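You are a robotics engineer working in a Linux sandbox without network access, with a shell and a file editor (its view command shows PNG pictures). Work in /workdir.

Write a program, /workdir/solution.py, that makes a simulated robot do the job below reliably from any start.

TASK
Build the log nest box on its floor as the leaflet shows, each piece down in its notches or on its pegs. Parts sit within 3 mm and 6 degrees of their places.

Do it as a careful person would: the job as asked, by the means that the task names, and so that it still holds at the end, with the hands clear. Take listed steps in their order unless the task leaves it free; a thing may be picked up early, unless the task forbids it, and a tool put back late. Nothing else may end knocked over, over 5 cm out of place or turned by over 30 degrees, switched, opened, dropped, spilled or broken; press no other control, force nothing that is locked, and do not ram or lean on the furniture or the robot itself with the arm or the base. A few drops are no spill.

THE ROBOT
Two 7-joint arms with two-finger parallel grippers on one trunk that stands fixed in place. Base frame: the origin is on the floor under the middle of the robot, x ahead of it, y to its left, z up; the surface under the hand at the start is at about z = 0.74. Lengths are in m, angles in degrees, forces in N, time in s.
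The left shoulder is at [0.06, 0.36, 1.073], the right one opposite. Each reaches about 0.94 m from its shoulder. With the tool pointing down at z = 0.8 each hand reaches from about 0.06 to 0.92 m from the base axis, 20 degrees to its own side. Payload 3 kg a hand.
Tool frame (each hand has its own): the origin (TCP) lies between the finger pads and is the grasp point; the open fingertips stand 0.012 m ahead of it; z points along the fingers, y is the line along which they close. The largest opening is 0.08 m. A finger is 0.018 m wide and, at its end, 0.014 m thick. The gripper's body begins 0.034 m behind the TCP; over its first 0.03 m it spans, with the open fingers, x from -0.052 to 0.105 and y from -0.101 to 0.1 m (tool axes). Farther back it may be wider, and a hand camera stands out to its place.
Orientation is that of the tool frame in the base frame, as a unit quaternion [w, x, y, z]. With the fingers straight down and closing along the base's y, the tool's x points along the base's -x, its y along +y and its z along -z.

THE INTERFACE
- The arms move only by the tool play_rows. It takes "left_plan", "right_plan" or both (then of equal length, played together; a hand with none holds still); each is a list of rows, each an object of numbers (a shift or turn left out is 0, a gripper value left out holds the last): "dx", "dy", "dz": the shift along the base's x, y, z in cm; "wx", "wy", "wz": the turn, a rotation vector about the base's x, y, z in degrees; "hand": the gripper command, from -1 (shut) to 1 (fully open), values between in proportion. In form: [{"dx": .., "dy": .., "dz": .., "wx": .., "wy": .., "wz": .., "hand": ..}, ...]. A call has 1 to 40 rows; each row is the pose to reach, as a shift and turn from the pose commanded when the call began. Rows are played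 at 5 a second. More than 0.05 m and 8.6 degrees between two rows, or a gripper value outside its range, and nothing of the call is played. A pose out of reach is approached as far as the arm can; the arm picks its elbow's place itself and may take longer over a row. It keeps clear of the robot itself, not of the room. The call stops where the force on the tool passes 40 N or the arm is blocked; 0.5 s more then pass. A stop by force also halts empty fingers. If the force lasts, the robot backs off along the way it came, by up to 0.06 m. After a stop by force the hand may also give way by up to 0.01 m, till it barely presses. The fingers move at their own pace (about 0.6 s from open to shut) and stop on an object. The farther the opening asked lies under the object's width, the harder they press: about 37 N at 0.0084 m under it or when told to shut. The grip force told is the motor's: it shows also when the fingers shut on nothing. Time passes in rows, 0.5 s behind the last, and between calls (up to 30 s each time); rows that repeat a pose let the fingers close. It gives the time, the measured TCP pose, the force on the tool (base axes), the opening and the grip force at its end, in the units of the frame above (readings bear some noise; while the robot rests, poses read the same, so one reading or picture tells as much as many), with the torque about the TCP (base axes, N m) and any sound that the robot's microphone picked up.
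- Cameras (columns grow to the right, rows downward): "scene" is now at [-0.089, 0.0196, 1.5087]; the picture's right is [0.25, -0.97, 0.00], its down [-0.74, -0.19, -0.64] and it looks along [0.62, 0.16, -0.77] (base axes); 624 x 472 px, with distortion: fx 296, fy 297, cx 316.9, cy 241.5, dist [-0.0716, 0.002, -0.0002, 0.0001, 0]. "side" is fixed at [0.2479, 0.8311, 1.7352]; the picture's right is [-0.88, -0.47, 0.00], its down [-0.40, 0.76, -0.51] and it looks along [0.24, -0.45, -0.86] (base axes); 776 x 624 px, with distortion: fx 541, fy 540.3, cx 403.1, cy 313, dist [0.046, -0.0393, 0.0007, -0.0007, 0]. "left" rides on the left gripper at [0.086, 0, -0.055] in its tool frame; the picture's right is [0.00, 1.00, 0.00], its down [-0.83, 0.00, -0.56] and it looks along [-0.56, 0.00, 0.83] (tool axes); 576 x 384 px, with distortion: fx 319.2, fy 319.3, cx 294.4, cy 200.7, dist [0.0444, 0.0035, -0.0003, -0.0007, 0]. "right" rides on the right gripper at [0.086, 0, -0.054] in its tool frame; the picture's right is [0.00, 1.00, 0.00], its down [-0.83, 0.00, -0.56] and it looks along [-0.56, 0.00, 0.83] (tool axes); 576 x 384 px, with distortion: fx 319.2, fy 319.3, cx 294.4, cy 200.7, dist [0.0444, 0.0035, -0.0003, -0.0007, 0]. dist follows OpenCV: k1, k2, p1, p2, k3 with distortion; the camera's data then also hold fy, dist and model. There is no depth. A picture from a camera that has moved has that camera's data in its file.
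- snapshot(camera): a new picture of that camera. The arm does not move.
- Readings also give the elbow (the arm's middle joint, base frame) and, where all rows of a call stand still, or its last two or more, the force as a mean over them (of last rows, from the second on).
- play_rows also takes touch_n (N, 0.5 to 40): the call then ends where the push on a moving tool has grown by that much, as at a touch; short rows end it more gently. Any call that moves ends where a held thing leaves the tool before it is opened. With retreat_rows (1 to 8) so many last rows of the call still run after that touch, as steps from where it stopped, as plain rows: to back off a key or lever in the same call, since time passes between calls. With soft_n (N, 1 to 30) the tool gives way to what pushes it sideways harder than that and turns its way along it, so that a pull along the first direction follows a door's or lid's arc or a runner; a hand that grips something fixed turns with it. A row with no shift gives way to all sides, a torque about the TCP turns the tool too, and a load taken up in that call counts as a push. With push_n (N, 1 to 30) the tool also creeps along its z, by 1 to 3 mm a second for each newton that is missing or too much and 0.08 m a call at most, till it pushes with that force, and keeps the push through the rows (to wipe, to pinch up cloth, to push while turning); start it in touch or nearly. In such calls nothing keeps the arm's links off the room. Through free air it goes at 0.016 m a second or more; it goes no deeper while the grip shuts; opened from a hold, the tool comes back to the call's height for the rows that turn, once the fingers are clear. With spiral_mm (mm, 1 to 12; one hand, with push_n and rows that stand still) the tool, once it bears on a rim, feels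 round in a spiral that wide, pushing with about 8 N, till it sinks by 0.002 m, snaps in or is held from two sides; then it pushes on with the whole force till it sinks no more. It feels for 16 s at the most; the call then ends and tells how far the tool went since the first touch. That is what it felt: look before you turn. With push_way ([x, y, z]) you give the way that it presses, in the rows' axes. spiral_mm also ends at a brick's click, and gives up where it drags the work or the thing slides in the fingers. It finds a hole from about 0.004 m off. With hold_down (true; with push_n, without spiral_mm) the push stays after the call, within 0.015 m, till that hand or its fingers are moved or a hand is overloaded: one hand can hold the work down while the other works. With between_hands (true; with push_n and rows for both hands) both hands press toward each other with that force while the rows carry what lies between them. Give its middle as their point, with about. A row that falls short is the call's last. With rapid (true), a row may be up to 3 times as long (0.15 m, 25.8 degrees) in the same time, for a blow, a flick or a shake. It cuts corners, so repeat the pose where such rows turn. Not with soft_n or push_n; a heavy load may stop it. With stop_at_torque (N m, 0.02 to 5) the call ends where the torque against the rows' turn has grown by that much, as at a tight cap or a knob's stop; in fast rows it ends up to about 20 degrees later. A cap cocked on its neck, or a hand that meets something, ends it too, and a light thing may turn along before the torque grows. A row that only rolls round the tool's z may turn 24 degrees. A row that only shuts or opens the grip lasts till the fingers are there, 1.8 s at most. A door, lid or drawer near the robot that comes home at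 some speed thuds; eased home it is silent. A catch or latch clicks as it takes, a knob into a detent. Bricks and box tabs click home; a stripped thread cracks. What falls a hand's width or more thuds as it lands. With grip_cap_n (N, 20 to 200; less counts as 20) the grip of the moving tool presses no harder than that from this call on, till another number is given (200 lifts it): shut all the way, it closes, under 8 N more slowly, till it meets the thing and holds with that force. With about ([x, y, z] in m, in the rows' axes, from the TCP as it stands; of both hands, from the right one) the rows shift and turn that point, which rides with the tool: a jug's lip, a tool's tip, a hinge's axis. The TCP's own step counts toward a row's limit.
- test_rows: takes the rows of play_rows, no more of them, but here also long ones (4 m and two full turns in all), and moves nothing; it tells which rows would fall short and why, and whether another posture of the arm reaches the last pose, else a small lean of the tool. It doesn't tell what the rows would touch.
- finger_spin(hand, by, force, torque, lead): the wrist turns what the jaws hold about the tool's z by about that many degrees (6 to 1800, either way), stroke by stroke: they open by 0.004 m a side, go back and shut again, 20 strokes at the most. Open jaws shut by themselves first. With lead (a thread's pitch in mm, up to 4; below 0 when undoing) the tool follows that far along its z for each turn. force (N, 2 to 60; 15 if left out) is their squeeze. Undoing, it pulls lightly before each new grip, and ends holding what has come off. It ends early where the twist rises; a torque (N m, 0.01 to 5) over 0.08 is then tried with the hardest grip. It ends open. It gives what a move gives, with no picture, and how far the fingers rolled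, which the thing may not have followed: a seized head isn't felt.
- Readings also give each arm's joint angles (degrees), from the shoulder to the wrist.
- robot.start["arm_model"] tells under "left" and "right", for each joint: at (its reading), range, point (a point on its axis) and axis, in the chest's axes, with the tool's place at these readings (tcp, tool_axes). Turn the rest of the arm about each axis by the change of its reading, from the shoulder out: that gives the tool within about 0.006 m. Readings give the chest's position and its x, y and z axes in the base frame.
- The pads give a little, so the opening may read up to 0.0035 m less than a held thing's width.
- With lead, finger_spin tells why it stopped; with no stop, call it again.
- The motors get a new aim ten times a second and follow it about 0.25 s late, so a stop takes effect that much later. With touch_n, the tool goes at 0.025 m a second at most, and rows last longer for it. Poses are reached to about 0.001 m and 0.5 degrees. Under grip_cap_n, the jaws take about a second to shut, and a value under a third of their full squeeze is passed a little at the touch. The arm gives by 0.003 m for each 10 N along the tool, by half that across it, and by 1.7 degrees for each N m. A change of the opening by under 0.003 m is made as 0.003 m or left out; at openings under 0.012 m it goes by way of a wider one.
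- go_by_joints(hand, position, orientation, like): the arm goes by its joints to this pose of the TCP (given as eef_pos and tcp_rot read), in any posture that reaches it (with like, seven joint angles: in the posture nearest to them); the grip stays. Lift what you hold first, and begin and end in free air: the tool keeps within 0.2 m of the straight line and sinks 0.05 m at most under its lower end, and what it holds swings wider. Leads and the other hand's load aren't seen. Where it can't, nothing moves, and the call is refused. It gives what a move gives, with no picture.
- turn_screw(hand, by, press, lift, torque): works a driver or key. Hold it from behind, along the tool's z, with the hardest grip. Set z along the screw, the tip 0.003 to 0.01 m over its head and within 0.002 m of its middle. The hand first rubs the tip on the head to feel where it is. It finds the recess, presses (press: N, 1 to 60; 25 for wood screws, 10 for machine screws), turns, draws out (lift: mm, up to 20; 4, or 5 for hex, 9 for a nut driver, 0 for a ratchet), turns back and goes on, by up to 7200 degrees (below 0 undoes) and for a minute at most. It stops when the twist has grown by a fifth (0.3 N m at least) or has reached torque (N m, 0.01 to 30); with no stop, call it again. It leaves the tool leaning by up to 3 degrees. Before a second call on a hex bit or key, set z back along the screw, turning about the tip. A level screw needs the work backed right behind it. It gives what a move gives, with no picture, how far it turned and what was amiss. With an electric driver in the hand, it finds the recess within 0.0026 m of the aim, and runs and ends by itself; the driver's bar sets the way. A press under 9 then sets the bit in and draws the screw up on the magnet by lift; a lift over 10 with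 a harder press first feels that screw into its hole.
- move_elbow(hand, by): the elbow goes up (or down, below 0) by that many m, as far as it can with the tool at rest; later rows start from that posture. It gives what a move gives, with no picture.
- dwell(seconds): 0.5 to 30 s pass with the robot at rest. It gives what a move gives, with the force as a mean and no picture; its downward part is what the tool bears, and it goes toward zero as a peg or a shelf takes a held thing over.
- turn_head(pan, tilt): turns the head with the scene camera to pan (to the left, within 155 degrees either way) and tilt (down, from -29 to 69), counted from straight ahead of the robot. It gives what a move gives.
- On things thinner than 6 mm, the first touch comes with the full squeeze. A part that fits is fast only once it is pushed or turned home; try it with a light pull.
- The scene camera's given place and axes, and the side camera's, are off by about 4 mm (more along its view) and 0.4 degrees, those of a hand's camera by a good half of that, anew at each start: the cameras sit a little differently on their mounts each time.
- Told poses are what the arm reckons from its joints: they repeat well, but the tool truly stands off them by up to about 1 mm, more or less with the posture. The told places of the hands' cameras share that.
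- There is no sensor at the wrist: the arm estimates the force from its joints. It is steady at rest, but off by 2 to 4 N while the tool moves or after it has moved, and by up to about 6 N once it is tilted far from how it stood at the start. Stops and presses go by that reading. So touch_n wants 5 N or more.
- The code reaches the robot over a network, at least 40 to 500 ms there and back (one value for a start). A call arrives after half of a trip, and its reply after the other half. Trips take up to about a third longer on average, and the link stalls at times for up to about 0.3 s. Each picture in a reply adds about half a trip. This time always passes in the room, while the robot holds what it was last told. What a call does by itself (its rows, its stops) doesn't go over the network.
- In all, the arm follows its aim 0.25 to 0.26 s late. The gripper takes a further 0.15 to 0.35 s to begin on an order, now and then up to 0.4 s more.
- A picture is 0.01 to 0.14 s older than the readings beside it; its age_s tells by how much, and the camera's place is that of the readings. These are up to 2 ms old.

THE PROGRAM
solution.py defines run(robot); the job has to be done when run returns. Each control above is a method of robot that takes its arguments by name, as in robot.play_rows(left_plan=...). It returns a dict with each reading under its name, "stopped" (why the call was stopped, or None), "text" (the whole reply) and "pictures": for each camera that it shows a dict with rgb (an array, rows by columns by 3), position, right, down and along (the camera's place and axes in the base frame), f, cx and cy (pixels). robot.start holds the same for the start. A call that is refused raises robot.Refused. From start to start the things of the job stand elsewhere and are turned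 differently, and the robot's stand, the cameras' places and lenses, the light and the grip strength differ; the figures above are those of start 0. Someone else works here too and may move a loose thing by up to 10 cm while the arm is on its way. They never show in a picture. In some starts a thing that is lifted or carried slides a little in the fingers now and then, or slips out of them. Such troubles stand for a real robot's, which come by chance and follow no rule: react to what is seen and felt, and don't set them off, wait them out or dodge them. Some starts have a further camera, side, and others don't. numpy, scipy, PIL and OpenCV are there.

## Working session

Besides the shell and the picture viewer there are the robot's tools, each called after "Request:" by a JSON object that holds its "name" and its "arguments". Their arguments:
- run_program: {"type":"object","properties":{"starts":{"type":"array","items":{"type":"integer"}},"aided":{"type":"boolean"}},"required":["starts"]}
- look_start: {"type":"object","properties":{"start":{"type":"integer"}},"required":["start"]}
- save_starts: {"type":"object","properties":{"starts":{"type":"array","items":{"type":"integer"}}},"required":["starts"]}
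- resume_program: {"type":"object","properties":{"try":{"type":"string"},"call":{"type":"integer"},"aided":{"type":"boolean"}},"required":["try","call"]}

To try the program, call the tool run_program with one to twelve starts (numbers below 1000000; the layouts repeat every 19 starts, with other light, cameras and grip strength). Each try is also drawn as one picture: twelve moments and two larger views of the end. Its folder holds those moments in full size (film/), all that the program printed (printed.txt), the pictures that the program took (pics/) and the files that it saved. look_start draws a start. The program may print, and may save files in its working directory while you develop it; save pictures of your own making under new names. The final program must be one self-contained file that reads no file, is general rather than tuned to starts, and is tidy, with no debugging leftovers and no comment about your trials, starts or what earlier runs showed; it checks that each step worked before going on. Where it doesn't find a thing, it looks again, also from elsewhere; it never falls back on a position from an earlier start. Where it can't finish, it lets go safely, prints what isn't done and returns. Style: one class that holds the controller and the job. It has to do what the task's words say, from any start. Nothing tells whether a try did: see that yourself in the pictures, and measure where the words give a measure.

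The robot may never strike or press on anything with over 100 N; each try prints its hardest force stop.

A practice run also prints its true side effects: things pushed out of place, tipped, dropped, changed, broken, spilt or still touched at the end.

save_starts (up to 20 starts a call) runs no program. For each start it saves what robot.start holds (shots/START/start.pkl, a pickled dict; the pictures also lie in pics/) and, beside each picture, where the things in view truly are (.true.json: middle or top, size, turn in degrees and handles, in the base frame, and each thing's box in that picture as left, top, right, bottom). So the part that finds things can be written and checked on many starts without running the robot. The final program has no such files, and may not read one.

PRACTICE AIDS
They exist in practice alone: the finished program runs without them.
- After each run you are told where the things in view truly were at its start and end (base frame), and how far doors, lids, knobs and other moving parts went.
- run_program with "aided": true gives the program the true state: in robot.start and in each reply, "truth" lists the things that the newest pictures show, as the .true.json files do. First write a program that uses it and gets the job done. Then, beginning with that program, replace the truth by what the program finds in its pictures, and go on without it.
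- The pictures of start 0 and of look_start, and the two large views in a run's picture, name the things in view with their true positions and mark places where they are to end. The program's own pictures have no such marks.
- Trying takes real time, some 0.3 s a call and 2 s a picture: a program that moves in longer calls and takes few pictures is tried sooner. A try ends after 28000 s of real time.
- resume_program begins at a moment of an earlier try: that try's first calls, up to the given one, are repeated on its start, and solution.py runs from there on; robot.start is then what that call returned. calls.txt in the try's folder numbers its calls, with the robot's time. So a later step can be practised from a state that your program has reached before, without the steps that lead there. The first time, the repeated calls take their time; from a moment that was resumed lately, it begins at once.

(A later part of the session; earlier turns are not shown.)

Request:
{"name": "resume_program", "arguments": {"try": "027_start48", "call": 451}}

```text
start 48: the program ran to its end; ended at 1097 s after 54 calls; force stops 0; side effects: none; picture: runs/029_start48/film.png
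truly, at the start (base frame, m): nest box floor middle [0.579, 0.116, 0.755], turned 177.0 degrees; long notched log middle [0.425, 0.164, 0.751], turned -85.0 degrees; long notched log middle [0.477, 0.32, 0.751], turned -86.0 degrees; short notched log middle [0.407, -0.132, 0.751], turned -90.0 degrees; short notched log middle [0.49, -0.129, 0.751], turned -85.0 degrees; long notched log middle [0.534, 0.323, 0.751], turned -85.0 degrees; long notched log middle [0.585, 0.335, 0.751], turned -90.0 degrees; short notched log middle [0.538, -0.069, 0.751], turned -91.0 degrees; short notched log middle [0.587, -0.099, 0.751], turned -90.0 degrees; long notched log middle [0.627, 0.372, 0.751], turned -89.0 degrees; long notched log middle [0.679, 0.365, 0.751], turned -96.0 degrees; short notched log middle [0.629, -0.129, 0.751], turned -91.0 degrees; short notched log middle [0.704, -0.152, 0.751], turned -92.0 degrees; long notched log middle [0.734, 0.304, 0.751], turned -88.0 degrees; long notched log middle [0.814, 0.354, 0.751], turned -104.0 degrees; holed gable middle [0.526, -0.361, 0.771], turned -169.0 degrees
truly, at the end (base frame, m): nest box floor middle [0.579, 0.115, 0.755], turned 177.0 degrees; long notched log middle [0.582, 0.163, 0.771], turned -3.0 degrees; long notched log middle [0.576, 0.067, 0.771], turned -3.0 degrees; short notched log middle [0.645, 0.111, 0.782], turned -93.0 degrees; short notched log middle [0.645, 0.111, 0.804], turned -93.0 degrees; long notched log middle [0.582, 0.163, 0.793], turned -3.0 degrees; long notched log middle [0.582, 0.163, 0.838], turned -3.0 degrees; short notched log middle [0.513, 0.119, 0.782], turned -93.0 degrees; short notched log middle [0.645, 0.111, 0.827], turned -93.0 degrees; long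 notched log middle [0.576, 0.067, 0.815], turned 177.0 degrees; long notched log middle [0.582, 0.163, 0.815], turned 177.0 degrees; short notched log middle [0.513, 0.119, 0.827], turned -93.0 degrees; short notched log middle [0.514, 0.119, 0.804], turned -93.0 degrees; long notched log middle [0.577, 0.067, 0.793], turned -3.0 degrees; long notched log middle [0.576, 0.067, 0.838], turned 177.0 degrees; holed gable middle [0.645, 0.111, 0.869], turned -3.0 degrees
[54] The nest box is built.
built 20 real 310
```

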